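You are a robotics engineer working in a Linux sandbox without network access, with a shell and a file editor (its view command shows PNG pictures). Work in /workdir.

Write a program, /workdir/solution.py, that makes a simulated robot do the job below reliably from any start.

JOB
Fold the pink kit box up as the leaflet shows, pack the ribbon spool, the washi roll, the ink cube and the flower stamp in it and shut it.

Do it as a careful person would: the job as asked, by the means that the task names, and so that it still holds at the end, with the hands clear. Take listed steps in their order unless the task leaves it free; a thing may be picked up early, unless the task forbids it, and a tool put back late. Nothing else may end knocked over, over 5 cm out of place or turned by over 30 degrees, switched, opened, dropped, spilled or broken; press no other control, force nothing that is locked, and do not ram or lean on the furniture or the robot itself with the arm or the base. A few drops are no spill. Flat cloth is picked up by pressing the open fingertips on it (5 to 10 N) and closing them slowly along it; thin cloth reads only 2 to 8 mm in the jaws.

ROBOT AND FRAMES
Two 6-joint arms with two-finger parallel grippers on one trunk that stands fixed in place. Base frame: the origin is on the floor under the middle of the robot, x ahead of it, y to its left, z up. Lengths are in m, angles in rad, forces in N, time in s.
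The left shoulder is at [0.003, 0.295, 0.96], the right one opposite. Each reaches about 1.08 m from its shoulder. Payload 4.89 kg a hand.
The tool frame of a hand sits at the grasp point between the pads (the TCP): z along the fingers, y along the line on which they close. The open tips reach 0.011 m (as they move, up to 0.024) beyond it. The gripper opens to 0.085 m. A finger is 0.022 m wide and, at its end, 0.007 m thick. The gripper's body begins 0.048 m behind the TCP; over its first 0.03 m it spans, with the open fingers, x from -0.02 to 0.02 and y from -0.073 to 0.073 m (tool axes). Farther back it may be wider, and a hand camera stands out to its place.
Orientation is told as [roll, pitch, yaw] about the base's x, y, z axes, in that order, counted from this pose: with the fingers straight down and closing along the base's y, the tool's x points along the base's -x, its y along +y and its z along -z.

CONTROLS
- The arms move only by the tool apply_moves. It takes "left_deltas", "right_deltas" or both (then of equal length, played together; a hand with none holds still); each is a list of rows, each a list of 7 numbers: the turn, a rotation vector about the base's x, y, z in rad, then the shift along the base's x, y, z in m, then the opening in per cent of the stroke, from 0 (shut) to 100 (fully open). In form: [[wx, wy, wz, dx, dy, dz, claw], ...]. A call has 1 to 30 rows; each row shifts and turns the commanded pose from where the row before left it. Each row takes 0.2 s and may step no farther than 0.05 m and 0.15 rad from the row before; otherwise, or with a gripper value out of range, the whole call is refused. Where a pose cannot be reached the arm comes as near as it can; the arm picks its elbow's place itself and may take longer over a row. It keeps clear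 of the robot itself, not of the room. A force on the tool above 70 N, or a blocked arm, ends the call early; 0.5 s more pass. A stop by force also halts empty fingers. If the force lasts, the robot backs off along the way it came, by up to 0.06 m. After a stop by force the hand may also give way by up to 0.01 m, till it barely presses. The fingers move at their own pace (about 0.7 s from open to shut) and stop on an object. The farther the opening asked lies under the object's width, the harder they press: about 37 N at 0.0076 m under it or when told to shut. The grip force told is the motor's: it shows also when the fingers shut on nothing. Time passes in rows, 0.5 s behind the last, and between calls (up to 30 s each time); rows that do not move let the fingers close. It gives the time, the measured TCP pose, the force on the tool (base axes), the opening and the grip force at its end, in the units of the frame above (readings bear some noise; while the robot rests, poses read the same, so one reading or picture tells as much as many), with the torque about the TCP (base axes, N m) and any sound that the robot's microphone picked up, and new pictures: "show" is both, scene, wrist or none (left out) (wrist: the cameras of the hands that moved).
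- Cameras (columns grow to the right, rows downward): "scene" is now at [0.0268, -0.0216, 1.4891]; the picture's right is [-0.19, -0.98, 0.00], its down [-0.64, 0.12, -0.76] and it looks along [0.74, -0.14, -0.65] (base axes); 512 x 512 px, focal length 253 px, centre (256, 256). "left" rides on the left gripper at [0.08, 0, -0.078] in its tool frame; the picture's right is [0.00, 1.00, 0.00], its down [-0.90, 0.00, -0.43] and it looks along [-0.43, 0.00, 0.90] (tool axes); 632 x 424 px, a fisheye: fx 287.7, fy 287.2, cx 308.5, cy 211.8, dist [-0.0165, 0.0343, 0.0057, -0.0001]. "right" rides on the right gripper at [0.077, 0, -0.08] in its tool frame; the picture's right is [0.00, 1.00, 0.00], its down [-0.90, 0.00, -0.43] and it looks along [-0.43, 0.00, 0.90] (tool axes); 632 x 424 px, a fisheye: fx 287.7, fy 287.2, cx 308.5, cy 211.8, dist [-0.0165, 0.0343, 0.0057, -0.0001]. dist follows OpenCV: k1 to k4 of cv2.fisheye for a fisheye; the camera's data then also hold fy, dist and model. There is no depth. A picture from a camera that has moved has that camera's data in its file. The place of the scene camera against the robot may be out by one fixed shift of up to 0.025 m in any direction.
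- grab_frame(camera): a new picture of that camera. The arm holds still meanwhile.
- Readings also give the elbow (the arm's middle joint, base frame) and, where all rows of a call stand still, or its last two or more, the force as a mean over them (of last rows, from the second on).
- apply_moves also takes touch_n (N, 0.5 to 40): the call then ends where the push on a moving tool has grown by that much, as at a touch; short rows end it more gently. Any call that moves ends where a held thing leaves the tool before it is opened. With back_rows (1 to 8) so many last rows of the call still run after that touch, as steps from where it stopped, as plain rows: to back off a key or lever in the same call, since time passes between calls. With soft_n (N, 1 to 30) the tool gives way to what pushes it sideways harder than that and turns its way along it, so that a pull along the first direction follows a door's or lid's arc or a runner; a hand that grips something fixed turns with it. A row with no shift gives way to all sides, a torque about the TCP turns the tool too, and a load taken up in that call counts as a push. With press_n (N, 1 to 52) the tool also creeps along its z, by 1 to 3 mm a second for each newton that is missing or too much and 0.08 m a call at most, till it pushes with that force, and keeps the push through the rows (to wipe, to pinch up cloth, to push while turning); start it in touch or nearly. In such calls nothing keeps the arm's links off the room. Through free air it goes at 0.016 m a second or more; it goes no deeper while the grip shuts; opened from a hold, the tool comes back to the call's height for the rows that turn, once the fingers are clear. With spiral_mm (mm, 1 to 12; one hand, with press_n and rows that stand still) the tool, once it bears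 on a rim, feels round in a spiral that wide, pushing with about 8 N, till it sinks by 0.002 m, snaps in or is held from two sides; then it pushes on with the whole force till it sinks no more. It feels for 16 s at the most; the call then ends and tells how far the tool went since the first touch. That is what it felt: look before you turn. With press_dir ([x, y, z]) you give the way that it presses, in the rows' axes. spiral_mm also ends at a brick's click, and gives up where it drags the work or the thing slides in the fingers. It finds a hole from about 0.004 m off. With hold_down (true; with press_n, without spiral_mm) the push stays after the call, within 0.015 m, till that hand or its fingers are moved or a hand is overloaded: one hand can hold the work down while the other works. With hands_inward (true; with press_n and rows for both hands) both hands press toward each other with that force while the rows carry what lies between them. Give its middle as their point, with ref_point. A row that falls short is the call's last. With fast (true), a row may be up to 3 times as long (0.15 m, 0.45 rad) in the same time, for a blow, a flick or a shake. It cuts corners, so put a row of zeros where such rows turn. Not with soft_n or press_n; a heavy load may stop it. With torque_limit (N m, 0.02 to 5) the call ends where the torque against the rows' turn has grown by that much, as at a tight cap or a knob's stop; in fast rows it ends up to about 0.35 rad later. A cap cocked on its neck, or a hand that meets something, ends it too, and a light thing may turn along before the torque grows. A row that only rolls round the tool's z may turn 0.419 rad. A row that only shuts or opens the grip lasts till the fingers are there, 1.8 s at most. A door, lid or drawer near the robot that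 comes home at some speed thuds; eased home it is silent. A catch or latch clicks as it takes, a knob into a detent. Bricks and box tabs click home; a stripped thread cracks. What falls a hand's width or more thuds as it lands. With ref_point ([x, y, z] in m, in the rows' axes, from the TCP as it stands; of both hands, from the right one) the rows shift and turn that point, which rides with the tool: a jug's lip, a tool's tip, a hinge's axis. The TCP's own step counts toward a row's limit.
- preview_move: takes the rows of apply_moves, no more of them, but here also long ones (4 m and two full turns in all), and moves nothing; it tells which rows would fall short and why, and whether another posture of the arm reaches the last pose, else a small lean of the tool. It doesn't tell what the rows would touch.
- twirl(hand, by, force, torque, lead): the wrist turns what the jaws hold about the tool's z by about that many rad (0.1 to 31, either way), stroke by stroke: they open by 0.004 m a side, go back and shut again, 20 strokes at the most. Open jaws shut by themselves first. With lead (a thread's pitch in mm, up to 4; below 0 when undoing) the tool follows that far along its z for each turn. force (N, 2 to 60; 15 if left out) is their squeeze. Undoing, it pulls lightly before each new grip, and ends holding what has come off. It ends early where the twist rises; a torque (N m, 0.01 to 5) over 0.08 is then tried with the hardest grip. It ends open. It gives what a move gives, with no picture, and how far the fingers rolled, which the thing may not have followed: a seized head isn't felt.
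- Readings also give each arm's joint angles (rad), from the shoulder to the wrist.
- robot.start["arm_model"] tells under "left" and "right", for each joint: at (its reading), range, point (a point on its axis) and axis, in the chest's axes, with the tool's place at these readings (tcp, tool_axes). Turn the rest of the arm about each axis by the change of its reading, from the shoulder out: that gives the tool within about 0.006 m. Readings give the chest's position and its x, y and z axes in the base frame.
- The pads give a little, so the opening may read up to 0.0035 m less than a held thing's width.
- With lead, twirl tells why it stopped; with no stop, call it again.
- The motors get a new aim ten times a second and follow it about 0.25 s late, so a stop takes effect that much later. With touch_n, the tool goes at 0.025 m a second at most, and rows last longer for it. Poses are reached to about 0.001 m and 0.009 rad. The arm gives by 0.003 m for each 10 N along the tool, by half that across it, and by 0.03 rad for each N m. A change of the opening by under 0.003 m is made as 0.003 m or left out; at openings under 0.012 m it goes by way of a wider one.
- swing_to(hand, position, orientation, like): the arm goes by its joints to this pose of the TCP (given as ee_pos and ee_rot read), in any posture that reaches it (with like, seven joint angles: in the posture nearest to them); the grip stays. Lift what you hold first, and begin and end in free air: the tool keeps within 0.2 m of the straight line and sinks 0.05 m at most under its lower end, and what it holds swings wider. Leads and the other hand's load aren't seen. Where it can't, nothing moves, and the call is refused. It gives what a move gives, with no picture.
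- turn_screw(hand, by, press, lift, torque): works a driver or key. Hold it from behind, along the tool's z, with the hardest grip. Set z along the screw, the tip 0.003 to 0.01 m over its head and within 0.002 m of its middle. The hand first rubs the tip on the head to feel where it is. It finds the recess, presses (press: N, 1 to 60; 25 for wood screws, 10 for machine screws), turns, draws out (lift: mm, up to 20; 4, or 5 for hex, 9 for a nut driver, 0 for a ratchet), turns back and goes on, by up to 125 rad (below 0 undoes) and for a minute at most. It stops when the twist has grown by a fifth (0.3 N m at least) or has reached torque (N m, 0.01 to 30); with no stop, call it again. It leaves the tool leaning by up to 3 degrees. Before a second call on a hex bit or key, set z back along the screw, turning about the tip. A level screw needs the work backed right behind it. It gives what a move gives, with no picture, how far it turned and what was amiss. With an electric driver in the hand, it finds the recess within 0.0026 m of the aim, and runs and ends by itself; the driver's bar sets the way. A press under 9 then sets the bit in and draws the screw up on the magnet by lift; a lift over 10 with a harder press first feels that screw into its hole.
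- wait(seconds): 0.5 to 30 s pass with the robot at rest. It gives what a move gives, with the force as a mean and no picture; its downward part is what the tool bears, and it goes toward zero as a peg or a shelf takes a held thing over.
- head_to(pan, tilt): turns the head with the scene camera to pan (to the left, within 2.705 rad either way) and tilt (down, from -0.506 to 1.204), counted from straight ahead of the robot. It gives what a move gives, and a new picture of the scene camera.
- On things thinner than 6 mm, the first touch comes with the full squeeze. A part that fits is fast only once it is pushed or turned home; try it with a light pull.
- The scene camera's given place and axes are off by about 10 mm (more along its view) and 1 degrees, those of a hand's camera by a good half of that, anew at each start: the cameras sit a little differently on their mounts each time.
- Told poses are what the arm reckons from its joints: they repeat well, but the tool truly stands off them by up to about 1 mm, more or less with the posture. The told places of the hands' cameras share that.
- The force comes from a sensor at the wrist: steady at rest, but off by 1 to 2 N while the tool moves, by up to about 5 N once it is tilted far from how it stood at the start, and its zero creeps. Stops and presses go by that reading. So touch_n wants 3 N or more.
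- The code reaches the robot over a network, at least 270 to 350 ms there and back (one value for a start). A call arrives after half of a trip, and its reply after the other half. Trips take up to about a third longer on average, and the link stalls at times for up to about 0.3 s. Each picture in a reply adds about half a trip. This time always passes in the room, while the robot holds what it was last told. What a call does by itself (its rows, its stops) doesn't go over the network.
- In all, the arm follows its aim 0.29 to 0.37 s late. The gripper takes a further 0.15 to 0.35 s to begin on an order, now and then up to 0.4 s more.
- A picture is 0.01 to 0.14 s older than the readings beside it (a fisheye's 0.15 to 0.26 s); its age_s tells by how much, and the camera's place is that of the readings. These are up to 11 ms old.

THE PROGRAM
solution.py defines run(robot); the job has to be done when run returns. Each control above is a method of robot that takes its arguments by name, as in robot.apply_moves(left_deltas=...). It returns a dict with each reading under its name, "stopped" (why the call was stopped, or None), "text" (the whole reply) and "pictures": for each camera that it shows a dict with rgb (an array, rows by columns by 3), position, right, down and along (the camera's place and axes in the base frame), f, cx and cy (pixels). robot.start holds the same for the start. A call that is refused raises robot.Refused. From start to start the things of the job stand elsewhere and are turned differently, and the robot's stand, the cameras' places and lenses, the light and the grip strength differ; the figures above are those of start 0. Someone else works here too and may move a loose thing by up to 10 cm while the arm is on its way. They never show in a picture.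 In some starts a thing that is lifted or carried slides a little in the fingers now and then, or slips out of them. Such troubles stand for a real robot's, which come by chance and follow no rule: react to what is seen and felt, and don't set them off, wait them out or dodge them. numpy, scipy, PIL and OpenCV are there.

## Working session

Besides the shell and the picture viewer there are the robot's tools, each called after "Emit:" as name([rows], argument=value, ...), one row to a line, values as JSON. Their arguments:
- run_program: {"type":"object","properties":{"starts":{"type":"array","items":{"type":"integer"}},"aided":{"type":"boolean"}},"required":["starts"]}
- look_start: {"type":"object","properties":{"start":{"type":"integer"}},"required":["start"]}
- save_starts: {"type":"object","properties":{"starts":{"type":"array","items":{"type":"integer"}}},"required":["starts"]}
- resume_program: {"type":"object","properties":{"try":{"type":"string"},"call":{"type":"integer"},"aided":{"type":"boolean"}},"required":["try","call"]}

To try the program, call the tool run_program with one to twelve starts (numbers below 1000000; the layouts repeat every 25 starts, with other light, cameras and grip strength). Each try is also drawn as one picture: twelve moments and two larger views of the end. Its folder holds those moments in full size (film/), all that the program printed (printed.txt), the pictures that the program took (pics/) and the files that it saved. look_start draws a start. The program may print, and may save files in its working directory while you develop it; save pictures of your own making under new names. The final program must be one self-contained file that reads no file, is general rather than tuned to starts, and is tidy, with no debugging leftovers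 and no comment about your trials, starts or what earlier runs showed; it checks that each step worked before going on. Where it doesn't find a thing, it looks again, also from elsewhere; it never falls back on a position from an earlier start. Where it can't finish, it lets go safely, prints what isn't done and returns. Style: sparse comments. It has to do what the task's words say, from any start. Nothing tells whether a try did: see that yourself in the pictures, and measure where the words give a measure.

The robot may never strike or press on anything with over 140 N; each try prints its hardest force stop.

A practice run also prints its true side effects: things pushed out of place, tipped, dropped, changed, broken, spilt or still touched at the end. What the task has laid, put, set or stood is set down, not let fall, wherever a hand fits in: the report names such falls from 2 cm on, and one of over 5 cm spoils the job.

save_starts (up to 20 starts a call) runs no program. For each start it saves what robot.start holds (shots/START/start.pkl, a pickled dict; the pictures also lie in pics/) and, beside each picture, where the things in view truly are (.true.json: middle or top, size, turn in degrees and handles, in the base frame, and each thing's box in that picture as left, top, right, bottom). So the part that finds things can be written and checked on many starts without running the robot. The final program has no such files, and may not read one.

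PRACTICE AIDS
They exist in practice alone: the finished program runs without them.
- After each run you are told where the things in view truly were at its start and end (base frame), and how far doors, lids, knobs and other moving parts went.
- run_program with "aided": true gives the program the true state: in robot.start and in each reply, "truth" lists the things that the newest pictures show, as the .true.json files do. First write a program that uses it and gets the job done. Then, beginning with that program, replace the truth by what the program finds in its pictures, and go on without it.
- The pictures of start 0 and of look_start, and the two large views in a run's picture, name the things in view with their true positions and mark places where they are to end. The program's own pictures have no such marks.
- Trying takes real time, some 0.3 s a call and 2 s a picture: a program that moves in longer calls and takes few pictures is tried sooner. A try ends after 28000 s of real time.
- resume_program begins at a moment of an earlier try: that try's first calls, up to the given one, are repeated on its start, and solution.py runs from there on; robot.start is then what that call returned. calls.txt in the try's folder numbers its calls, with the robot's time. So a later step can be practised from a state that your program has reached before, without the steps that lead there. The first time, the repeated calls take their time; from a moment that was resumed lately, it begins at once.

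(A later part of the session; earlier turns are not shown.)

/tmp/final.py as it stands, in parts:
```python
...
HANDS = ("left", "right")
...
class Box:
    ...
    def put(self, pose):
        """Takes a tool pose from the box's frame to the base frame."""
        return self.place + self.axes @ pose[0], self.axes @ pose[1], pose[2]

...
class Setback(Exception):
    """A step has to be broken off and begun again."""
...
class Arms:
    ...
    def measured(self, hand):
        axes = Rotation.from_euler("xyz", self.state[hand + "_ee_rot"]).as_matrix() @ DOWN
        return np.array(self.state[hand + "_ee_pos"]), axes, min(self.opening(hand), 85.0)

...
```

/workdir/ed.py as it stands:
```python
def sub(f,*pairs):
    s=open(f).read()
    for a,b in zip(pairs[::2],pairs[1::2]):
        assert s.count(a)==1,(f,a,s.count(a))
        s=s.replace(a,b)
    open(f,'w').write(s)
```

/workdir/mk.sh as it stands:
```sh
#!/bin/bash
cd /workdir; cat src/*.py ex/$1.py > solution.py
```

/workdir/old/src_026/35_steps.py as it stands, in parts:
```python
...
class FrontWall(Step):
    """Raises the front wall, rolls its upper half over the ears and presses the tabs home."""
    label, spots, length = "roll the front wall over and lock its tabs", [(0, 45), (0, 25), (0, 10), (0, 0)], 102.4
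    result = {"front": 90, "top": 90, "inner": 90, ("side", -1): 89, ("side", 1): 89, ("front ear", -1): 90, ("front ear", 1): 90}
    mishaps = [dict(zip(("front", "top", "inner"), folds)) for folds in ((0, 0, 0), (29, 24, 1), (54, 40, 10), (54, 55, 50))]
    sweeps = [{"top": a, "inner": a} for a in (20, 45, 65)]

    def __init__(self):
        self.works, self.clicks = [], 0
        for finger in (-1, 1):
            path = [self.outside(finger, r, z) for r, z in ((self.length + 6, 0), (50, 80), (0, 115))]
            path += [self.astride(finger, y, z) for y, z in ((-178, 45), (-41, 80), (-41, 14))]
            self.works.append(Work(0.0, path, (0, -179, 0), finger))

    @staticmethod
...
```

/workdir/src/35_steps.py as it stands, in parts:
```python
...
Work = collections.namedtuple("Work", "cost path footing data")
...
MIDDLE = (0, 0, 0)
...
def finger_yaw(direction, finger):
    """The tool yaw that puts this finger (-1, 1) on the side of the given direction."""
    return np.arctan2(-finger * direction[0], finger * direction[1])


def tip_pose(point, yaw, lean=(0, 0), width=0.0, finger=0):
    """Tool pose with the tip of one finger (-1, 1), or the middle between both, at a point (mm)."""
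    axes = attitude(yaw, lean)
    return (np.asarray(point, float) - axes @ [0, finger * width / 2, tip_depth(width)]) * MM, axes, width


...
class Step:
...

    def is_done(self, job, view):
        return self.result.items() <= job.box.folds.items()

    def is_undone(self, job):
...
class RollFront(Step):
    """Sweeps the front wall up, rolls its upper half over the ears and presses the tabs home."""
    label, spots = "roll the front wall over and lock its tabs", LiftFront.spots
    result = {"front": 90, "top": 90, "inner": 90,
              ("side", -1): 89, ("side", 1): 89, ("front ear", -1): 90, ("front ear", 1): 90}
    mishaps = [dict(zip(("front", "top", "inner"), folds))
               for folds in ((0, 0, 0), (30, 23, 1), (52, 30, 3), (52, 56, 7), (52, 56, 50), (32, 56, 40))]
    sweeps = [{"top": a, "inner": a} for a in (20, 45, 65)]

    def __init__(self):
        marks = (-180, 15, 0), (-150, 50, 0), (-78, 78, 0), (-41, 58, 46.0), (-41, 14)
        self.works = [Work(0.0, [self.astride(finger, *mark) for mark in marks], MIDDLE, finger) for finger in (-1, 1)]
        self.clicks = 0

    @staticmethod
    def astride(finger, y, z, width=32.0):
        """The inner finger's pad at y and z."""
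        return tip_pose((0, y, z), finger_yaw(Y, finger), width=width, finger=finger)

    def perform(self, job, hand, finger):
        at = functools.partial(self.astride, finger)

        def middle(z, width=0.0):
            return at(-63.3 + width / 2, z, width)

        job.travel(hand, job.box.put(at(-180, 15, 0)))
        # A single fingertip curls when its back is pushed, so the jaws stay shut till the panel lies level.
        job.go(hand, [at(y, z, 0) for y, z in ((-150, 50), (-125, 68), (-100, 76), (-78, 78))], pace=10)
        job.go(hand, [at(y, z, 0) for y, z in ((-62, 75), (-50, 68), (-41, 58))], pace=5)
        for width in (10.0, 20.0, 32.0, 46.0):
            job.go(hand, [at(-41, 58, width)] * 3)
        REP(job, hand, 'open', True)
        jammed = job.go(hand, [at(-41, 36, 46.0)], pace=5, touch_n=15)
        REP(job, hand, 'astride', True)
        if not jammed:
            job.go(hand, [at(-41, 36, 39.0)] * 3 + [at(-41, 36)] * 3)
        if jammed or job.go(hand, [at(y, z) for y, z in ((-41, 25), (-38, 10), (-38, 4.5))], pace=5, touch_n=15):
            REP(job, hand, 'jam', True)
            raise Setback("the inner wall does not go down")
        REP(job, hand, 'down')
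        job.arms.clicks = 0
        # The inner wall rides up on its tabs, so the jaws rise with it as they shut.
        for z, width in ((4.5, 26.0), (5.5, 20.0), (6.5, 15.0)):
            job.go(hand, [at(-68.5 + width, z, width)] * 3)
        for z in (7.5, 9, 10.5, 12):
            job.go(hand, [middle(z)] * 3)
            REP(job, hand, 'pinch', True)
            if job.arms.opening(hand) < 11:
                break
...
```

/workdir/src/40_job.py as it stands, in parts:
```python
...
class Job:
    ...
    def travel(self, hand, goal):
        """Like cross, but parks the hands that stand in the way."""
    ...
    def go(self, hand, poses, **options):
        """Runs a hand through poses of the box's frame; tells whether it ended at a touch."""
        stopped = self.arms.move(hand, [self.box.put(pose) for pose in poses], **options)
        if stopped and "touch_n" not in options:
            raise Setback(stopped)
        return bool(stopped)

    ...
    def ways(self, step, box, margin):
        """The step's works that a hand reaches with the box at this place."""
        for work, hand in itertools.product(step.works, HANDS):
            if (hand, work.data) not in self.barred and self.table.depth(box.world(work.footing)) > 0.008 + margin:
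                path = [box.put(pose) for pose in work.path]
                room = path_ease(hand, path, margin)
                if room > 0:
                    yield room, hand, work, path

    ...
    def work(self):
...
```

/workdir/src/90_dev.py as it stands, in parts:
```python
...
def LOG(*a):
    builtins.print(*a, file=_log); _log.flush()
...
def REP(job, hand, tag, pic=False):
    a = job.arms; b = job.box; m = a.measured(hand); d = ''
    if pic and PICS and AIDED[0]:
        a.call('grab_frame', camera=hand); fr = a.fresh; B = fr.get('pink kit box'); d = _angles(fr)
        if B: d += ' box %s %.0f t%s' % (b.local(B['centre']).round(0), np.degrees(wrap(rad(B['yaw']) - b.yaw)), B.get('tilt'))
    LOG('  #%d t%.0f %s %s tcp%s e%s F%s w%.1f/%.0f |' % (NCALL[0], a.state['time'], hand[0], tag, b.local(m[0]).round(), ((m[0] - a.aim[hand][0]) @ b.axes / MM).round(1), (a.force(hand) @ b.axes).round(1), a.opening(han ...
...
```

View /workdir/v.png

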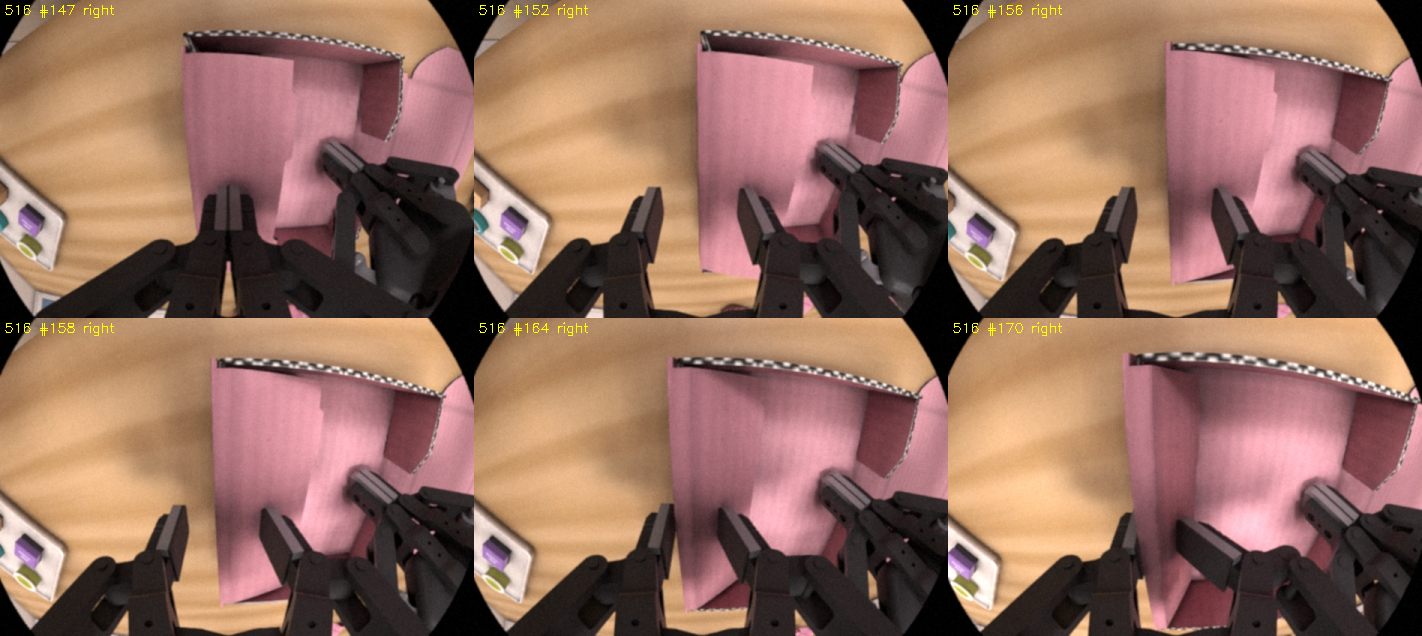

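```bash
cd /workdir; cat > /tmp/e.py <<'EOF'
from ed import sub
sub('src/35_steps.py', '''        jammed = job.go(hand, [at(-41, 36, 46.0)], pace=5, touch_n=15)
        REP(job, hand, 'astride', True)
        if not jammed:
            job.go(hand, [at(-41, 36, 39.0)] * 3 + [at(-41, 36)] * 3)
        if jammed or job.go(hand, [at(y, z) for y, z in ((-41, 25), (-38, 10), (-38, 4.5))], pace=5, touch_n=15):
            REP(job, hand, 'jam', True)
            raise Setback("the inner wall does not go down")
        REP(job, hand, 'down')
''', '''        if job.go(hand, [at(-41, 36, 46.0)], pace=5, touch_n=15) and job.arms.measured(hand)[0][2] > 0:
            REP(job, hand, 'jam', True)
            raise Setback("the fingers do not get astride the front wall")
        REP(job, hand, 'astride', True)
        job.go(hand, [at(-41, 36, 39.0)] * 3 + [at(-41, 36)] * 3 + [at(-41, 25)], pace=5)
        for y in (-38, -35, -32):
            if not job.go(hand, [at(y, 10, y + 70), at(y, 4.5, y + 70)], pace=5, touch_n=12):
                break
            REP(job, hand, 'jam', True)
            # A fingertip that has curled on the slope straightens when it is lifted.
            job.go(hand, [at(y, 38, y + 70)] + [at(y + 3, 38, y + 73)] * 3, pace=10)
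            REP(job, hand, 'lifted', True)
        else:
            raise Setback("the inner wall does not go down")
        REP(job, hand, 'down', True)
''')
sub('src/35_steps.py', " and job.arms.measured(hand)[0][2] > 0:", ":")
EOF
PYTHONPATH=. python3 /tmp/e.py
cat > ex/j2.py <<'EOF'

RESUME[516]=('037',143)
class Done(BaseException): pass
_att=Job.attempt
def attempt(job, step, plan):
    r=_att(job, step, plan); LOG('done', r)
    if r: raise Done
    return r
Job.attempt=attempt
_r2=run
def run(robot):
    try: _r2(robot)
    except Done: pass
EOF
./mk.sh j2
```

```text
(no output)
```

Emit:
resume_program(try="037_start516", call=143, aided=true)

```text
start 516: the program ran to its end; ended at 463 s after 23 calls; force stops 0; side effects: kit box is still touched; picture: runs/039_start516/film.png
truly, at the start (base frame, m): pink kit box middle [0.744, -0.14, 0.741], turned -11.0 degrees; ribbon spool middle [0.822, -0.528, 0.754], turned -139.0 degrees; pink kit box inside top [0.744, -0.138, 0.743], turned -11.0 degrees; washi roll middle [0.763, -0.575, 0.752], turned -139.0 degrees; ink cube middle [0.769, -0.461, 0.754], turned -144.0 degrees; flower stamp middle [0.711, -0.507, 0.754], turned -144.0 degrees; pink kit box left back ear middle [0.658, -0.031, 0.741], turned to 0.0 degrees (shut 90.0, open 0.0); pink kit box left side middle [0.64, -0.119, 0.741], turned to -0.0 degrees (shut 90.0, open 0.0); pink kit box left lid wing middle [0.686, 0.055, 0.741], turned to 0.0 degrees (shut 90.0, open 0.0); pink kit box left front ear middle [0.622, -0.21, 0.741], turned to -0.0 degrees (shut 90.0, open 0.0); pink kit box back wall middle [0.762, -0.051, 0.741], turned to -0.0 degrees (shut 90.0, open 0.0); pink kit box lid middle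 [0.779, 0.033, 0.741], turned to -0.0 degrees (shut 90.0, open 0.0); pink kit box front wall middle [0.726, -0.229, 0.741], turned to -0.0 degrees (shut 90.0, open 0.0); pink kit box wall top middle [0.72, -0.256, 0.741], turned to -0.0 degrees (shut 90.0, open 0.0); pink kit box inner wall middle [0.715, -0.282, 0.741], turned to 0.0 degrees (shut 90.0, open 0.0); pink kit box lid flap middle [0.795, 0.112, 0.741], turned to 0.0 degrees (shut 90.0, open 0.0)
truly, at the end (base frame, m): pink kit box middle [0.744, -0.137, 0.741], turned -12.0 degrees; ribbon spool middle [0.822, -0.528, 0.754], turned -139.0 degrees; pink kit box inside top [0.744, -0.135, 0.743], turned -12.0 degrees; washi roll middle [0.763, -0.575, 0.752], turned -139.0 degrees; ink cube middle [0.769, -0.461, 0.754], turned -144.0 degrees; flower stamp middle [0.711, -0.507, 0.754], turned -144.0 degrees; pink kit box back wall middle [0.762, -0.048, 0.742], turned to 0.4 degrees (shut 90.0, open 0.0); pink kit box left back ear middle [0.703, -0.063, 0.766], turned to 87.6 degrees (shut 90.0, open 0.0); pink kit box right back ear middle [0.811, -0.084, 0.766], turned to 85.8 degrees (shut 90.0, open 0.0); pink kit box left side middle [0.664, -0.121, 0.766], turned to 89.2 degrees (shut 90.0, open 0.0); pink kit box right side middle [0.824, -0.154, 0.766], turned to 89.2 degrees (shut 90.0, open 0.0); pink kit box inner wall middle [0.732, -0.196, 0.766], turned to 89.3 degrees (shut 90.0, open 0.0); pink kit box wall top middle [0.731, -0.199, 0.79], turned to 89.9 degrees (shut 90.0, open 0.0); pink kit box front wall middle [0.731, -0.203, 0.766], turned to 89.4 degrees (shut 90.0, open 0.0); pink kit box left front ear middle [0.68, -0.189, 0.766], turned to 89.6 degrees (shut 90.0, open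 0.0); pink kit box right front ear middle [0.783, -0.21, 0.766], turned to 89.6 degrees (shut 90.0, open 0.0)
truly, parts that move: pink kit box left back ear turns from 90 (shut) to 0 (open) degrees: 0 at the start, 0 to 87.7 on the way, 87.6 at the end; pink kit box left side turns from 90 (shut) to 0 (open) degrees: -0 at the start, -0 to 91.6 on the way, 89.2 at the end; pink kit box left lid wing turns from 90 (shut) to 0 (open) degrees: 0 at the start, 0 to 0 on the way, 0 at the end; pink kit box left front ear turns from 90 (shut) to 0 (open) degrees: -0 at the start, -0 to 110.6 on the way, 89.6 at the end; pink kit box back wall turns from 90 (shut) to 0 (open) degrees: -0 at the start, -0 to 0.5 on the way, 0.4 at the end; pink kit box lid turns from 90 (shut) to 0 (open) degrees: -0 at the start, -0.1 to -0 on the way, -0.1 at the end; pink kit box front wall turns from 90 (shut) to 0 (open) degrees: -0 at the start, -0 to 93 on the way, 89.4 at the end; pink kit box wall top turns from 90 (shut) to 0 (open) degrees: -0 at the start, -0 to 98.1 on the way, 89.9 at the end
```

```bash
cd /workdir; cat runs/039_start516/log.txt
```

```text
CK 143
== t412 roll the front wall over and lock its tabs right 0.0079 ((0, 45, 2.8), array([ 1.05,  0.42, -0.7 ]))
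  #151 t431 r open tcp[  0. -63.  82.] e[0.2 0.8 1.8] F[ 1.1 -0.5  3.6] w46.7/1 | fr=92 in=9 Lbe=88 Lfe=107 Ls=82 Rbe=86 Rfe=107 Rs=82 top=61 box [ 2. -0.  2.] -0 t0
  #153 t434 r astride tcp[  0. -61.  64.] e[0.3 2.8 6.1] F[ 0.8  3.6 11.1] w48.7/4 | fr=91 in=14 Lbe=88 Lfe=97 Ls=92 Rbe=86 Rfe=100 Rs=92 top=92 box [ 2. -0.  2.] -0 t0
  #156 t440 r down tcp[ -0. -54.  28.] e[-0.2  0.4  0.3] F[-0.2  2.4  0.8] w32.5/1 | fr=88 in=55 Lbe=88 Lfe=90 Ls=90 Rbe=86 Rfe=90 Rs=90 top=96 box [ 2. -0.  2.] -0 t0
  #161 t450 r pinch tcp[  1. -64.  31.] e[ 0.7 -0.7 -1.2] F[-0.3 -2.  -4.8] w9.3/17 | fr=90 in=110 Lbe=88 Lfe=90 Ls=88 Rbe=86 Rfe=90 Rs=88 top=71 box [ 2. -0.  2.] -0 t0
   #163 TXT heard: click, click
  #163 t458 r pressed tcp[  0. -62.  75.] e[ 0.2  0.8 15.4] F[-8.5 -0.2 32. ] w0.0/15 | 
  #166 locate right [ 0.743 -0.137] -11.5 err[-1.5  0.1] 0.5 z-0.5 doubt 1.2 discord 0.00 [   4  869 1006  943  462  505  843] n128 fit Ls=89 Rs=90 Lfe=90 Rfe=90 Lbe=86 Rbe=86 front=88 top=90 inner=90 | true 0 fr=89 in=89 Lbe=88 Lfe=90 Ls=89 Rbe=86 Rfe=90 Rs=89 top=90
done True
```

```bash
cd /workdir; cat > /tmp/e.py <<'EOF'
from ed import sub
sub('src/35_steps.py', '''    def is_done(self, job, view):
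        return self.result.items() <= job.box.folds.items()
''', '''    def works_from(self, folds):
        return self.works

    def is_done(self, job, view):
        return self.result.items() <= job.box.folds.items()
''')
sub('src/35_steps.py', '''        self.works = [Work(0.0, [self.astride(finger, *mark) for mark in marks], MIDDLE, finger) for finger in (-1, 1)]
        self.clicks = 0

    @staticmethod
    def astride(finger, y, z, width=32.0):
        """The inner finger's pad at y and z."""
        return tip_pose((0, y, z), finger_yaw(Y, finger), width=width, finger=finger)

    def perform(self, job, hand, finger):
        at = functools.partial(self.astride, finger)

        def middle(z, width=0.0):
            return at(-63.3 + width / 2, z, width)

        job.travel(hand, job.box.put(at(-180, 15, 0)))
''', '''        self.works = [Work(0.0, [self.astride(finger, *mark) for mark in marks], MIDDLE, finger) for finger in (-1, 1)]
        self.scoops = [Work(0.0, self.scoop(work.data) + work.path[3:], MIDDLE, work.data) for work in self.works]
        self.clicks = 0

    def works_from(self, folds):
        return self.scoops if folds.get("inner", 0) > 20 else self.works

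    @staticmethod
    def astride(finger, y, z, width=32.0):
        """The inner finger's pad at y and z."""
        return tip_pose((0, y, z), finger_yaw(Y, finger), width=width, finger=finger)

    @staticmethod
    def scoop(finger):
        """The way of the outer finger behind a wall that is half rolled already, the inner one passing over it."""
        marks = (-125, 26, 80, 0.55), (-100, 34, 75, 0.55), (-72, 40, 68, 0.55), (-72, 40, 48, 0.45), (-73, 38, 36, 0.2)
        return [tip_pose((0, y, z), finger_yaw(Y, finger), (0, -slant), width, -finger) for y, z, width, slant in marks]

    def sweep(self, job, hand, at):
        job.travel(hand, job.box.put(at(-180, 15, 0)))
''')
sub('src/35_steps.py', '''        job.go(hand, [at(-41, 36, 39.0)] * 3 + [at(-41, 36)] * 3 + [at(-41, 25)], pace=5)
''', '''        job.go(hand, [at(-41, 36, 39.0)] * 3)

    def perform(self, job, hand, finger):
        at = functools.partial(self.astride, finger)

        def middle(z, width=0.0):
            return at(-63.3 + width / 2, z, width)

        if self.works_from(job.box.folds) is self.scoops:
            first, *way = self.scoop(finger)
            job.travel(hand, job.box.put(first))
            for pose in way:
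                job.go(hand, [pose] * 2, pace=6)
                REP(job, hand, 'scoop', True)
        else:
            self.sweep(job, hand, at)
        job.go(hand, [at(-41, 36)] * 3 + [at(-41, 25)], pace=5)
''')
sub('src/40_job.py', 'itertools.product(step.works, HANDS)', 'itertools.product(step.works_from(box.folds), HANDS)')
EOF
PYTHONPATH=. python3 /tmp/e.py
sed -i "s/RESUME\[516\]=('037',143)/RESUME[516]=('037',158)/" ex/j2.py; ./mk.sh j2; grep -n "class " src/37_pack.py; grep -c . runs/037_start516/calls.txt; sed -n 150,162p runs/037_start516/calls.txt | cut -c1-150
```

```text
5:class Item:
32:class Pack(Step):
221
150 431.1 s apply_moves
151 433.1 s apply_moves
152 435.3 s apply_moves
153 438.3 s apply_moves
154 441.9 s apply_moves
155 443.6 s apply_moves
156 447.7 s apply_moves
157 450.6 s apply_moves
158 451.0 s grab_frame
159 455.4 s apply_moves
160 459.3 s apply_moves
161 459.7 s grab_frame
162 463.0 s apply_moves
```

Emit:
resume_program(try="037_start516", call=158, aided=true)

```text
start 516: the program ran to its end; ended at 522 s after 35 calls; force stops 0; side effects: kit box is still touched; picture: runs/040_start516/film.png
truly, at the start (base frame, m): pink kit box middle [0.744, -0.14, 0.741], turned -11.0 degrees; ribbon spool middle [0.822, -0.528, 0.754], turned -139.0 degrees; pink kit box inside top [0.744, -0.138, 0.743], turned -11.0 degrees; washi roll middle [0.763, -0.575, 0.752], turned -139.0 degrees; ink cube middle [0.769, -0.461, 0.754], turned -144.0 degrees; flower stamp middle [0.711, -0.507, 0.754], turned -144.0 degrees; pink kit box left back ear middle [0.658, -0.031, 0.741], turned to 0.0 degrees (shut 90.0, open 0.0); pink kit box left side middle [0.64, -0.119, 0.741], turned to -0.0 degrees (shut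 90.0, open 0.0); pink kit box left lid wing middle [0.686, 0.055, 0.741], turned to 0.0 degrees (shut 90.0, open 0.0); pink kit box left front ear middle [0.622, -0.21, 0.741], turned to -0.0 degrees (shut 90.0, open 0.0); pink kit box back wall middle [0.762, -0.051, 0.741], turned to -0.0 degrees (shut 90.0, open 0.0); pink kit box lid middle [0.779, 0.033, 0.741], turned to -0.0 degrees (shut 90.0, open 0.0); pink kit box front wall middle [0.726, -0.229, 0.741], turned to -0.0 degrees (shut 90.0, open 0.0); pink kit box wall top middle [0.72, -0.256, 0.741], turned to -0.0 degrees (shut 90.0, open 0.0); pink kit box inner wall middle [0.715, -0.282, 0.741], turned to 0.0 degrees (shut 90.0, open 0.0); pink kit box lid flap middle [0.795, 0.112, 0.741], turned to 0.0 degrees (shut 90.0, open 0.0)
truly, at the end (base frame, m): pink kit box middle [0.743, -0.136, 0.741], turned -12.0 degrees; ribbon spool middle [0.822, -0.528, 0.754], turned -139.0 degrees; pink kit box inside top [0.744, -0.135, 0.743], turned -12.0 degrees; washi roll middle [0.763, -0.575, 0.752], turned -139.0 degrees; ink cube middle [0.769, -0.461, 0.754], turned -144.0 degrees; flower stamp middle [0.711, -0.507, 0.754], turned -144.0 degrees; pink kit box back wall middle [0.762, -0.048, 0.741], turned to 0.2 degrees (shut 90.0, open 0.0); pink kit box left back ear middle [0.703, -0.062, 0.766], turned to 87.6 degrees (shut 90.0, open 0.0); pink kit box right back ear middle [0.81, -0.084, 0.766], turned to 85.7 degrees (shut 90.0, open 0.0); pink kit box left side middle [0.663, -0.12, 0.766], turned to 89.2 degrees (shut 90.0, open 0.0); pink kit box right side middle [0.823, -0.153, 0.766], turned to 89.2 degrees (shut 90.0, open 0.0); pink kit box inner wall middle [0.731, -0.195, 0.766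], turned to 89.2 degrees (shut 90.0, open 0.0); pink kit box wall top middle [0.73, -0.199, 0.79], turned to 90.0 degrees (shut 90.0, open 0.0); pink kit box front wall middle [0.73, -0.202, 0.766], turned to 89.4 degrees (shut 90.0, open 0.0); pink kit box left front ear middle [0.679, -0.188, 0.766], turned to 89.6 degrees (shut 90.0, open 0.0); pink kit box right front ear middle [0.782, -0.209, 0.766], turned to 89.6 degrees (shut 90.0, open 0.0)
truly, parts that move: pink kit box left back ear turns from 90 (shut) to 0 (open) degrees: 0 at the start, 0 to 87.7 on the way, 87.6 at the end; pink kit box left side turns from 90 (shut) to 0 (open) degrees: -0 at the start, -0 to 91.5 on the way, 89.2 at the end; pink kit box left lid wing turns from 90 (shut) to 0 (open) degrees: 0 at the start, 0 to 0.3 on the way, 0.3 at the end; pink kit box left front ear turns from 90 (shut) to 0 (open) degrees: -0 at the start, -0 to 112 on the way, 89.6 at the end; pink kit box back wall turns from 90 (shut) to 0 (open) degrees: -0 at the start, -0 to 0.3 on the way, 0.2 at the end; pink kit box lid turns from 90 (shut) to 0 (open) degrees: -0 at the start, -0.1 to -0 on the way, -0.1 at the end; pink kit box front wall turns from 90 (shut) to 0 (open) degrees: -0 at the start, -0 to 93.1 on the way, 89.4 at the end; pink kit box wall top turns from 90 (shut) to 0 (open) degrees: -0 at the start, -0 to 98 on the way, 90 at the end
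```

```bash
cd /workdir; cat runs/040_start516/log.txt
```

```text
CK 158
== t451 roll the front wall over and lock its tabs right 0.0045 ((0, 45, 2.8), array([2.62, 0.42, 3.14]))
  #161 confirm left [ 0.746 -0.135] -12.3 err[2.2 2.2] -0.3 z-0.5 doubt 1.4 apart 5.2 discord 0.27 n84
  #163 t465 l hold tcp[-1. 46. 29.] e[0. 0. 0.] F[-0.4 -2.  28.8] w0.0/15 | 
  #164 confirm left [ 0.746 -0.136] -12.2 err[1.9 1.5] -0.2 z-0.5 doubt 1.0 apart 5.3 discord 0.01 n90
SETBACK the box has been moved
  #167 locate right [ 0.741 -0.138] -11.7 err[-1.4 -0.9] 0.3 z-0.5 doubt 1.2 discord 0.03 [1] n146 fit Ls=82 Rs=83 Lfe=86 Rfe=86 Lbe=86 Rbe=86 front=52 top=58 inner=50 | true 0 fr=52 in=31 Lbe=88 Lfe=87 Ls=84 Rbe=86 Rfe=87 Rs=82
done False
CK 167
== t472 roll the front wall over and lock its tabs right 0.0045 ((0, 45, 2.8), array([2.62, 0.42, 3.14]))
  #171 t482 l hold tcp[-2. 45. 29.] e[0. 0. 0.] F[ 0.1 -1.  28.3] w0.0/15 | 
  #174 t488 r scoop tcp[  0. -75.  66.] e[ 0.1  0.5 -0.5] F[ 0.9 -0.3 -0.7] w75.7/0 | fr=53 in=31 Lbe=88 Lfe=87 Ls=84 Rbe=86 Rfe=87 Rs=82 top=56 box [1. 1. 2.] -0 t0
  #176 t491 r scoop tcp[  0. -51.  72.] e[ 0.3  0.6 -0.1] F[-0.3 -1.6  0.5] w68.7/1 | fr=80 in=31 Lbe=88 Lfe=88 Ls=84 Rbe=86 Rfe=88 Rs=82 top=56 box [1. 1. 2.] -0 t0
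  #178 t494 r scoop tcp[  0. -59.  70.] e[0.3 0.9 0.2] F[0.2 1.1 1.6] w48.1/0 | fr=83 in=31 Lbe=88 Lfe=88 Ls=84 Rbe=86 Rfe=88 Rs=82 top=56 box [1. 1. 2.] -0 t0
  #180 t496 r scoop tcp[  1. -58.  66.] e[0.9 1.9 1.2] F[1.5 2.8 3.6] w36.8/2 | fr=85 in=49 Lbe=88 Lfe=89 Ls=85 Rbe=86 Rfe=89 Rs=85 top=60 box [1. 1. 2.] -0 t0
  #183 t501 r down tcp[  0. -53.  27.] e[ 0.3  1.4 -1.1] F[-0.5  2.   1.3] w31.9/1 | fr=88 in=62 Lbe=88 Lfe=90 Ls=89 Rbe=86 Rfe=90 Rs=89 top=91 box [1. 1. 2.] -0 t0
  #188 t509 r pinch tcp[  1. -62.  29.] e[ 0.6  1.1 -2.4] F[-1.4  2.8 -0.6] w9.3/18 | fr=90 in=109 Lbe=88 Lfe=90 Ls=88 Rbe=86 Rfe=90 Rs=88 top=71 box [1. 1. 2.] -0 t0
   #190 TXT heard: click, click
  #190 t517 r pressed tcp[  1. -61.  75.] e[ 0.6  2.4 15.5] F[-9.2 -0.9 34.2] w0.0/15 | 
  #193 locate right [ 0.741 -0.136] -11.6 err[-1.7 -0.7] 0.4 z-0.5 doubt 1.4 discord 0.01 [  13  867 1006  945  529  505  842] n120 fit Ls=89 Rs=89 Lfe=90 Rfe=90 Lbe=86 Rbe=86 front=89 top=90 inner=90 | true 0 fr=89 in=89 Lbe=88 Lfe=90 Ls=89 Rbe=86 Rfe=90 Rs=89 top=90
done True
```

```bash
cd /workdir; cat > /tmp/e.py <<'EOF'
from ed import sub
sub('src/35_steps.py', '''    mishaps = [dict(zip(("front", "top", "inner"), folds))
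               for folds in ((0, 0, 0), (30, 23, 1), (52, 30, 3), (52, 56, 7), (52, 56, 50), (32, 56, 40))]
''', '''    mishaps = [dict(zip(("front", "top", "inner"), folds)) for folds in
               ((0, 0, 0), (30, 23, 1), (52, 30, 3), (52, 56, 7), (52, 56, 30), (52, 56, 55), (32, 56, 40))]
''')
sub('src/35_steps.py', '''            for pose in way:
                job.go(hand, [pose] * 2, pace=6)
                REP(job, hand, 'scoop', True)
''', '''            job.go(hand, [pose for pose in way for _ in range(3)], pace=6)
            REP(job, hand, 'scoop', True)
''')
EOF
PYTHONPATH=. python3 /tmp/e.py
cat > ex/j3.py <<'EOF'

RESUME[516]=('037',143)
class Done(BaseException): pass
_att=Job.attempt
def attempt(job, step, plan):
    r=_att(job, step, plan); LOG('done', r)
    if r: raise Done
    return r
Job.attempt=attempt
_go=Job.go
def sweep(self, job, hand, at):
    job.travel(hand, job.box.put(at(-180, 15, 0)))
    job.go(hand, [at(y, z, 0) for y, z in ((-150, 50), (-125, 68), (-100, 76), (-78, 78))], pace=10)
    job.go(hand, [at(y, z, 0) for y, z in ((-62, 75), (-50, 68), (-43, 58))], pace=5)
    for width in (10.0, 20.0, 32.0, 46.0):
        job.go(hand, [at(-43, 58, width)] * 3)
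    for y,z,w in ((-43,50,46.),(-43,43,46.),(-43,36,46.),(-43,36,39.),(-43,36,31.),(-43,30,31.),(-43,25,31.)):
        job.go(hand,[at(y,z,w)]*3,pace=5); REP(job,hand,'%d %d %d'%(y,z,w),True)
    def go(job, hand, poses, **k):
        Job.go=_go
    Job.go=go
RollFront.sweep=sweep
_r2=run
def run(robot):
    try: _r2(robot)
    except Done: pass
EOF
./mk.sh j3
```

```text
(no output)
```

Emit:
resume_program(try="037_start516", call=143, aided=true)

```text
start 516: the program ran to its end; ended at 479 s after 37 calls; force stops 0; side effects: kit box is still touched; picture: runs/041_start516/film.png
truly, at the start (base frame, m): pink kit box middle [0.744, -0.14, 0.741], turned -11.0 degrees; ribbon spool middle [0.822, -0.528, 0.754], turned -139.0 degrees; pink kit box inside top [0.744, -0.138, 0.743], turned -11.0 degrees; washi roll middle [0.763, -0.575, 0.752], turned -139.0 degrees; ink cube middle [0.769, -0.461, 0.754], turned -144.0 degrees; flower stamp middle [0.711, -0.507, 0.754], turned -144.0 degrees; pink kit box left back ear middle [0.658, -0.031, 0.741], turned to 0.0 degrees (shut 90.0, open 0.0); pink kit box left side middle [0.64, -0.119, 0.741], turned to -0.0 degrees (shut 90.0, open 0.0); pink kit box left lid wing middle [0.686, 0.055, 0.741], turned to 0.0 degrees (shut 90.0, open 0.0); pink kit box left front ear middle [0.622, -0.21, 0.741], turned to -0.0 degrees (shut 90.0, open 0.0); pink kit box back wall middle [0.762, -0.051, 0.741], turned to -0.0 degrees (shut 90.0, open 0.0); pink kit box lid middle [0.779, 0.033, 0.741], turned to -0.0 degrees (shut 90.0, open 0.0); pink kit box front wall middle [0.726, -0.229, 0.741], turned to -0.0 degrees (shut 90.0, open 0.0); pink kit box wall top middle [0.72, -0.256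, 0.741], turned to -0.0 degrees (shut 90.0, open 0.0); pink kit box inner wall middle [0.715, -0.282, 0.741], turned to 0.0 degrees (shut 90.0, open 0.0); pink kit box lid flap middle [0.795, 0.112, 0.741], turned to 0.0 degrees (shut 90.0, open 0.0)
truly, at the end (base frame, m): pink kit box middle [0.744, -0.137, 0.741], turned -12.0 degrees; ribbon spool middle [0.822, -0.528, 0.754], turned -139.0 degrees; pink kit box inside top [0.744, -0.136, 0.743], turned -12.0 degrees; washi roll middle [0.763, -0.575, 0.752], turned -139.0 degrees; ink cube middle [0.769, -0.461, 0.754], turned -144.0 degrees; flower stamp middle [0.711, -0.507, 0.754], turned -144.0 degrees; pink kit box back wall middle [0.762, -0.048, 0.742], turned to 0.6 degrees (shut 90.0, open 0.0); pink kit box left back ear middle [0.703, -0.063, 0.766], turned to 87.6 degrees (shut 90.0, open 0.0); pink kit box right back ear middle [0.811, -0.085, 0.766], turned to 85.7 degrees (shut 90.0, open 0.0); pink kit box left side middle [0.664, -0.121, 0.766], turned to 89.4 degrees (shut 90.0, open 0.0); pink kit box right side middle [0.824, -0.154, 0.766], turned to 89.4 degrees (shut 90.0, open 0.0); pink kit box inner wall middle [0.732, -0.196, 0.766], turned to 88.2 degrees (shut 90.0, open 0.0); pink kit box wall top middle [0.731, -0.199, 0.789], turned to 91.0 degrees (shut 90.0, open 0.0); pink kit box front wall middle [0.73, -0.203, 0.766], turned to 89.4 degrees (shut 90.0, open 0.0); pink kit box left front ear middle [0.679, -0.189, 0.766], turned to 89.6 degrees (shut 90.0, open 0.0); pink kit box right front ear middle [0.782, -0.21, 0.766], turned to 89.6 degrees (shut 90.0, open 0.0)
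truly, parts that move: pink kit box left back ear turns from 90 (shut) to 0 (open) degrees: 0 at the start, 0 to 87.7 on the way, 87.6 at the end; pink kit box left side turns from 90 (shut) to 0 (open) degrees: -0 at the start, -0 to 91.4 on the way, 89.4 at the end; pink kit box left lid wing turns from 90 (shut) to 0 (open) degrees: 0 at the start, 0 to 0 on the way, 0 at the end; pink kit box left front ear turns from 90 (shut) to 0 (open) degrees: -0 at the start, -0 to 108.2 on the way, 89.6 at the end; pink kit box back wall turns from 90 (shut) to 0 (open) degrees: -0 at the start, -0 to 0.8 on the way, 0.6 at the end; pink kit box lid turns from 90 (shut) to 0 (open) degrees: -0 at the start, -0.1 to -0 on the way, -0.1 at the end; pink kit box front wall turns from 90 (shut) to 0 (open) degrees: -0 at the start, -0 to 92.8 on the way, 89.4 at the end; pink kit box wall top turns from 90 (shut) to 0 (open) degrees: -0 at the start, -0 to 98.8 on the way, 91 at the end
```

```bash
cd /workdir; cat runs/041_start516/log.txt
```

```text
CK 143
== t412 roll the front wall over and lock its tabs right 0.0079 ((0, 45, 2.8), array([ 1.05,  0.42, -0.7 ]))
  #152 t433 r -43 50 46 tcp[  1. -64.  77.] e[1.3 1.7 4.8] F[1.9 0.9 8. ] w47.3/2 | fr=92 in=11 Lbe=88 Lfe=106 Ls=84 Rbe=86 Rfe=106 Rs=84 top=69 box [ 2. -0.  2.] -0 t0
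  #154 t435 r -43 43 46 tcp[  1. -63.  69.] e[1.2 2.6 4.4] F[-1.8  1.1  7.7] w47.6/2 | fr=91 in=12 Lbe=88 Lfe=103 Ls=90 Rbe=86 Rfe=103 Rs=90 top=86 box [ 2. -0.  2.] -0 t0
  #156 t437 r -43 36 46 tcp[  1. -63.  64.] e[1.3 3.5 5.7] F[ 0.9  3.9 10. ] w48.4/3 | fr=91 in=14 Lbe=88 Lfe=93 Ls=91 Rbe=86 Rfe=98 Rs=92 top=95 box [ 2. -0.  2.] -0 t0
  #158 t440 r -43 36 39 tcp[  1. -60.  64.] e[1.4 2.6 5.2] F[0.4 2.7 9.1] w41.5/3 | fr=90 in=14 Lbe=88 Lfe=90 Ls=90 Rbe=86 Rfe=96 Rs=92 top=96 box [ 2. -0.  2.] -0 t0
  #160 t442 r -43 36 31 tcp[  2. -55.  64.] e[1.6 3.1 4.7] F[-1.1  1.9  8.2] w33.6/3 | fr=90 in=15 Lbe=88 Lfe=90 Ls=90 Rbe=86 Rfe=96 Rs=92 top=97 box [ 2. -0.  2.] -0 t0
  #162 t444 r -43 30 31 tcp[  1. -56.  58.] e[1.5 2.5 4.7] F[0.4 2.9 8.2] w33.9/2 | fr=90 in=30 Lbe=88 Lfe=90 Ls=90 Rbe=86 Rfe=93 Rs=92 top=99 box [ 2. -0.  2.] -0 t0
  #164 t447 r -43 25 31 tcp[  1. -55.  53.] e[1.4 3.2 4.1] F[0.8 3.9 7.6] w33.9/2 | fr=90 in=46 Lbe=88 Lfe=90 Ls=90 Rbe=86 Rfe=91 Rs=92 top=99 box [ 2. -0.  2.] -0 t0
  #166 t450 r jam tcp[  1. -53.  39.] e[0. 0. 0.] F[0.3 0.5 1.7] w31.3/1 | fr=90 in=55 Lbe=88 Lfe=90 Ls=90 Rbe=86 Rfe=90 Rs=90 top=97 box [ 2. -0.  2.] -0 t0
  #168 t453 r lifted tcp[ -0. -53.  61.] e[-0.1 -0.6  0.1] F[ 0.1 -1.3  0.5] w35.7/1 | bk=1 fr=87 in=37 Lbe=88 Lfe=89 Ls=88 Rbe=86 Rfe=89 Rs=88 top=82 box [ 2. -0.  2.] -0 t0
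  #170 t456 r down tcp[ -0. -53.  27.] e[-0.2 -0.2 -0.6] F[-0.4  2.5  0.8] w35.7/1 | bk=1 fr=88 in=57 Lbe=88 Lfe=90 Ls=89 Rbe=86 Rfe=90 Rs=89 top=90 box [ 2. -0.  2.] -0 t0
  #175 t465 r pinch tcp[ -0. -64.  30.] e[-0.3 -1.1 -1.8] F[ 1.9 -0.7 -6.2] w9.3/19 | bk=1 fr=90 in=107 Lbe=88 Lfe=90 Ls=88 Rbe=86 Rfe=90 Rs=88 top=73 box [ 2. -0.  2.] -0 t0
   #177 TXT heard: click, click
  #177 t474 r pressed tcp[ -0. -62.  75.] e[-0.3  1.2 15.3] F[-9.8  0.1 33.5] w0.0/15 | 
  #180 locate right [ 0.742 -0.137] -11.7 err[-1.8 -0.3] 0.3 z-0.5 doubt 1.3 discord 0.00 [   3  948 1089 1031  549  699  613  929] n126 fit Ls=89 Rs=90 Lfe=90 Rfe=90 Lbe=86 Rbe=86 front=88 top=90 inner=90 | true 0 bk=1 fr=89 in=88 Lbe=88 Lfe=90 Ls=89 Rbe=86 Rfe=90 Rs=89 top=91
done True
```

```bash
cd /workdir; cat src/37_pack.py src/28_goods.py; grep -l "thud" runs/*/log.txt | head -20; grep -h "left the tool" runs/03[1-7]*/log.txt | cut -c1-140 | sort | uniq -c | sort -rn | head
```

```text
# ---------------------------------------------------------------- packing

class Item:
    """One of the goods: where the middle of its top was last seen, and the way its length lies."""

    def __init__(self, good, top, yaw=0.0):
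        self.good, self.top, self.yaw, self.seen = good, np.array(top), yaw, False

    def packed(self, box):
        return self.seen and np.all(abs(box.local(self.top)[:2]) < [47, 32])

    def balls(self):
        good = self.good
        steps = np.array(list(itertools.product((-1.0, 0.0, 1.0), repeat=2)))
        if good.round:
            steps /= np.maximum(np.linalg.norm(steps, axis=1, keepdims=True), 1)
        centres = np.c_[steps * [good.length / 2 - 8, good.width / 2 - 8], np.full(9, -8.0)]
        return np.c_[Box(self.top, self.yaw).world(centres), np.full(9, 8 * MM)]

    def grip(self, spin, lean, play=0.0):
        """The jaws round it, turned by `spin` from its length and leant about their own line."""
        good = self.good
        width = good.length if abs(math.sin(spin)) > 0.5 else good.width
        axes, middle = attitude(self.yaw + spin, lean * heading(self.yaw + spin)[:2]), good.height / 2 + 1
        beyond = (middle - 3 - 11 * abs(math.sin(lean))) / math.cos(lean)
        point = self.top + (Z * (middle - good.height) + axes[:, 2] * (beyond - tip_depth(width))) * MM
        return point, axes, width + play


class Pack(Step):
    """Each attempt takes the next of the goods to its place in the box, or else to a spot nearer to it."""
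    label, attempts = "pack the goods", 14
    leans = (0.0, -0.2, 0.2, -0.4, 0.4, -0.55, 0.55, -0.7, 0.7)

    def __init__(self):
        points = [(*good.slot, z) for good in GOODS for z in (6, 90)]
        self.works = [Work(0.0, [tip_pose(point, yaw, width=46.0) for point in points], MIDDLE, None)
                      for yaw in rad([90, 270])]

    def transfers(self, job, item, goals):
        """Ways to take the item to one of the goals, as (score, hand, spin, lean, goal)."""
        others = np.vstack([other.balls() for other in job.items if other is not item] + [job.box.balls()])

        def room(hand, pose):
            least = path_ease(hand, [pose, shifted(pose, 0.07 * Z)], 0.003)
            if least < 0:
                return least
            balls = body_balls(hand, *pose)
            return min(least, job.table.room_to_walls(balls), 3 * (gap(balls, others) + 0.002))

        for hand, lean, spin in itertools.product(HANDS, self.leans, rad(range(0, 360, 30 if item.good.round else 90))):
            least = room(hand, item.grip(spin, lean, 14))
            if least > 0:
                for cost, goal in goals(spin):
                    both = min(least, room(hand, goal.grip(spin, lean, 6)))
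                    if both > 0:
                        swing = angle_between(item.grip(spin, lean), goal.grip(spin, lean))
                        yield min(both, 0.012) - 0.02 * abs(lean) - 0.001 * swing - cost, hand, spin, lean, goal

    def plan(self, job, item):
        good, box = item.good, job.box

        def slots(spin):
            top, outward = box.world([*good.slot, CARD + good.height]), box.way(np.sign(good.slot[0]) * X)
            return [(max(0.0005 * step, -0.004 * step), Item(good, top + step * outward, box.yaw + across - spin))
                    for across in rad([-90, 90]) for step in (0, -2, 2, -5, 5)]

        def stopovers(spin):
            return [(0.05 * np.linalg.norm(spot - box.place), Item(good, spot + good.height * MM * Z, yaw - spin))
                    for spot in spots for yaw in rad(range(0, 360, 45))]

        best = max(self.transfers(job, item, slots), key=lambda way: way[0], default=None)
        if best is None:
            spots = job.bare_spots()[:4]
            best = max(self.transfers(job, item, stopovers), key=lambda way: way[0], default=None)
        if best is None:
            raise Setback(f"no hand can take the {good.name}")
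        return best[1:]

    def perform(self, job, *_):
        item = next((item for item in job.items if not item.packed(job.box)), job.items[0])
        job.find(item)
        if item.packed(job.box):
            return
        hand, spin, lean, goal = self.plan(job, item)
        LOG('pack', item.good.name, hand, round(spin, 2), lean, job.box.local(goal.top).round())
        self.pick_up(job, hand, item, spin, lean)
        self.set_down(job, hand, goal.grip(spin, lean), goal)
        item.top, item.yaw = goal.top, goal.yaw

    @staticmethod
    def pick_up(job, hand, item, spin, lean):
        arms, name = job.arms, item.good.name
        job.travel(hand, shifted(item.grip(spin, lean, 14), 0.07 * Z))
        top, yaw = item.top, item.yaw
        if not job.sight(job.picture(hand), item, 0.03) or np.linalg.norm(item.top - top) > 0.008:
            raise Setback(f"the {name} has been moved")
        item.yaw = yaw + np.clip(wrap(4 * (item.yaw - yaw)) / 4, -0.2, 0.2)
        item.seen = False
        arms.move(hand, [shifted(item.grip(spin, lean, 14), 0.025 * Z)])
        arms.move(hand, [item.grip(spin, lean, 14)], pace=5, touch_n=5)
        point, axes, _ = arms.aim[hand]
        high = (point - item.grip(spin, lean)[0])[2]
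        REP(job, hand, 'at %s %.1f' % (name, high / MM))
        if high > 0.009:
            raise Setback(f"a finger came down on the {name}")
        pose = point + (0.002 if high > 0.001 else 0.0) * Z, axes, item.grip(spin, lean, -5)[2]
        arms.move(hand, [pose] * 5)
        REP(job, hand, 'grip')
        arms.load[hand] = np.c_[(item.balls()[:, :3] - point) @ axes, item.balls()[:, 3]]
        if arms.move(hand, [shifted(pose, 0.035 * Z)], pace=12) or not arms.holds(hand):
            raise Setback(f"the {name} did not stay in the fingers")

    @staticmethod
    def set_down(job, hand, pose, goal):
        arms, width = job.arms, pose[2]
        pose = shifted(pose, 0.0, job.arms.aim[hand][2])
        job.travel(hand, shifted(pose, 0.07 * Z))
        for aside in (0, 6, 11):
            above = shifted(pose, job.box.way(aside * np.sign(goal.good.slot[1]) * Y))
            if arms.move(hand, [shifted(above, 0.026 * Z)], pace=15) or not arms.holds(hand):
                raise Setback(f"the {goal.good.name} slipped on the way")
            arms.move(hand, [shifted(above, -0.008 * Z)], pace=3, touch_n=3)
            REP(job, hand, 'down %.1f' % ((arms.aim[hand][0] - pose[0])[2] / MM))
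            if (arms.aim[hand][0] - pose[0])[2] < 0.013:
                break
        pose = shifted(arms.aim[hand], 0.0, width + 6)
        arms.load[hand] = NOTHING
        arms.move(hand, [pose] * 4 + [shifted(pose, 0.07 * Z)], pace=15)

    def is_done(self, job, view):
        for item in job.items:
            if np.linalg.norm(item.top - job.box.place) < 0.12:
                job.sight(view, item, 0.04)
        return all(item.packed(job.box) for item in job.items)


def job_stages():
    """The steps in stages; within a stage their order is free."""
    base, lid = [(0, 50), (0, -50), (0, 0)], [(0, 122), (-30, 135), (30, 135), (-30, 150), (30, 150)]
    fallen_back = [{"base": 0}] + [{"base": 0, "back": a} for a in (4, 9, 15, 23, 32, 42)]
    stages = [
        [Crease("stand a side up", ("side", side), WALL, (0, -30, 30), base, 150, 82) for side in (-1, 1)],
        [Ear(kind, side) for kind in ("front ear", "back ear") for side in (-1, 1)],
        [LiftFront()], [RollFront()],
        [Rock("fold the back wall", (0, 91, 44), ON_LID, fallen_back)],
        [Crease("fold a wing of the lid", ("wing", side), 40, (195, 204), lid, 160, 90) for side in (-1, 1)]
        + [Crease("fold the lid's flap", "flap", 39.4, (0, -40, 40), lid, 140, 74)],
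        [Rock("stand the box upright", (44, 2), UPRIGHT, [ON_LID])],
        [Pack()], [Shut()],
    ]
    after = {}
    for earlier, stage in itertools.pairwise([[Step()]] + stages):
        before = after
        after = dict(collections.ChainMap(*[step.result for step in stage], before))
        for step in stage:
            step.follows = earlier[-1]
            step.scenery = [before, after] + [{**after, **sweep} for sweep in step.sweeps]
    return stages


# ---------------------------------------------------------------- the goods (mm)

# `mark` gives the radii of the colour on top, `least` the match that counts as seen, `slot` the place in the box.
Good = collections.namedtuple("Good", "name length width height round mark least colour slot")
GOODS = [
    Good("ribbon spool", 42, 42, 20, True, (0, 14.5), 0.45, lambda r, y: (y > 0.11) & (y - r > 0.09), (-27, -22)),
    Good("washi roll", 42, 42, 16, True, (15.5, 21), 0.4, lambda r, y: (r < -0.06) & (r + y < -0.065), (-27, 26)),
    Good("ink cube", 34, 34, 20, False, (0, 19), 0.25, lambda r, y: (y < -0.025) & (0 < r) & (r < -2 * y), (30, -23)),
    Good("flower stamp", 42, 30, 20, False, (0, 10.5), 0.55, lambda r, y: (r > 0.2) & (r + y > 0.17), (30, 24)),
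]
TRAY_FLOOR = 0.004


def spot_good(view, good, near, span, allowed=None):
    """How well the good's colour mark is matched within `span` of the point `near` on its top, and where."""
    pitch = max(MM, span / 200)
    size, half = 2 * int((span + 0.03) / pitch) + 1, int(0.03 / pitch)
    mask = view.from_above(good.colour(view.red, view.yellow).astype(np.float32), near, size, pitch)
    radius = np.hypot(*np.mgrid[-half:half + 1, -half:half + 1]) * pitch / MM
    inner, outer = good.mark
    mark, border = (radius >= inner) & (radius <= outer), (radius < inner - 2) | (abs(radius - outer - 5) < 3)
    match = cv2.matchTemplate(mask, np.float32(mark / mark.sum() - border / border.sum()), cv2.TM_CCORR)
    places = near + np.c_[(np.indices(match.shape).reshape(2, -1).T - len(match) // 2) * pitch, np.zeros(match.size)]
    scores = match.ravel() * (allowed(places) if allowed else 1)
    close = (scores >= 0.95 * scores.max()) & (np.linalg.norm(places - places[scores.argmax()], axis=1) < 0.01)
    return scores.max(), places[close].mean(0)


def square_up(view, good, top):
    """The middle and yaw at which the outline of the good's top lies best on edges of the picture."""
    a, b = good.length / 2, good.width / 2
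    rim = panel_rim([(-a, -b), (a, -b), (a, b), (-a, b)], 2.0)
    across = np.c_[rim[:, :2] + np.multiply.outer([-1.0, 1.0], rim[:, 2:]), np.zeros((2, len(rim), 1))]
    channels = (view.red, view.yellow, 0.15 * np.log(view.light + 45))

    def contrast(trials):
        pixels = view.project(np.array([Box(*trial).world(across) for trial in trials]))
        return np.sqrt(np.linalg.norm([np.diff(view.read(c, pixels), axis=1)[:, 0] for c in channels], axis=0)).mean(1)

    shifts = [np.array([x, y, 0]) * MM for x in range(-4, 5) for y in range(-4, 5)]
    trials = [(top + shift, yaw) for shift in shifts for yaw in rad(range(0, 180, 2))]
    return trials[contrast(trials).argmax()]
runs/018_start112/log.txt
      2    #148 STOP stopped in row 3 (right hand): the held thing left the tool; the commanded pose is now the measured one
      1 SETBACK stopped in row 10 (right hand): the held thing left the tool; the commanded pose is now the measured one
      1    #85 STOP stopped in row 9 (left hand): the held thing left the tool; the commanded pose is now the measured one
      1    #82 STOP stopped in row 6 (right hand): the held thing left the tool; the commanded pose is now the measured one
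      1    #80 STOP stopped in row 7 (right hand): the held thing left the tool; the commanded pose is now the measured one
      1    #316 STOP stopped in row 10 (right hand): the held thing left the tool; the commanded pose is now the measured one
      1    #140 STOP stopped in row 3 (right hand): the held thing left the tool; the commanded pose is now the measured one
      1    #137 STOP stopped in row 3 (right hand): the held thing left the tool; the commanded pose is now the measured one
      1    #136 STOP stopped in row 1 (right hand): the held thing left the tool; the commanded pose is now the measured one
      1    #135 STOP stopped in row 3 (right hand): the held thing left the tool; the commanded pose is now the measured one
```

```bash
cd /workdir; for f in runs/03[1-7]*/log.txt; do grep -H -E "SETBACK" $f | grep -v "has been moved" ; done | cut -c1-140
```

```text
runs/031_start259/log.txt:SETBACK the ribbon spool did not stay in the fingers
runs/031_start265/log.txt:SETBACK the inner wall does not go down
runs/031_start274/log.txt:SETBACK the flower stamp did not stay in the fingers
runs/034_start400/log.txt:SETBACK the ink cube did not stay in the fingers
runs/034_start400/log.txt:SETBACK stopped in row 10 (right hand): the held thing left the tool; the commanded pose is now the measured one
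runs/034_start437/log.txt:SETBACK the washi roll did not stay in the fingers
runs/037_start506/log.txt:SETBACK the washi roll did not stay in the fingers
runs/037_start516/log.txt:SETBACK the inner wall does not go down
runs/037_start516/log.txt:SETBACK the inner wall does not go down
runs/037_start516/log.txt:SETBACK the inner wall does not go down
runs/037_start516/log.txt:SETBACK the inner wall does not go down
runs/037_start517/log.txt:SETBACK a finger came down on the washi roll
runs/037_start523/log.txt:SETBACK the washi roll did not stay in the fingers
runs/037_start524/log.txt:SETBACK a finger came down on the ribbon spool
```

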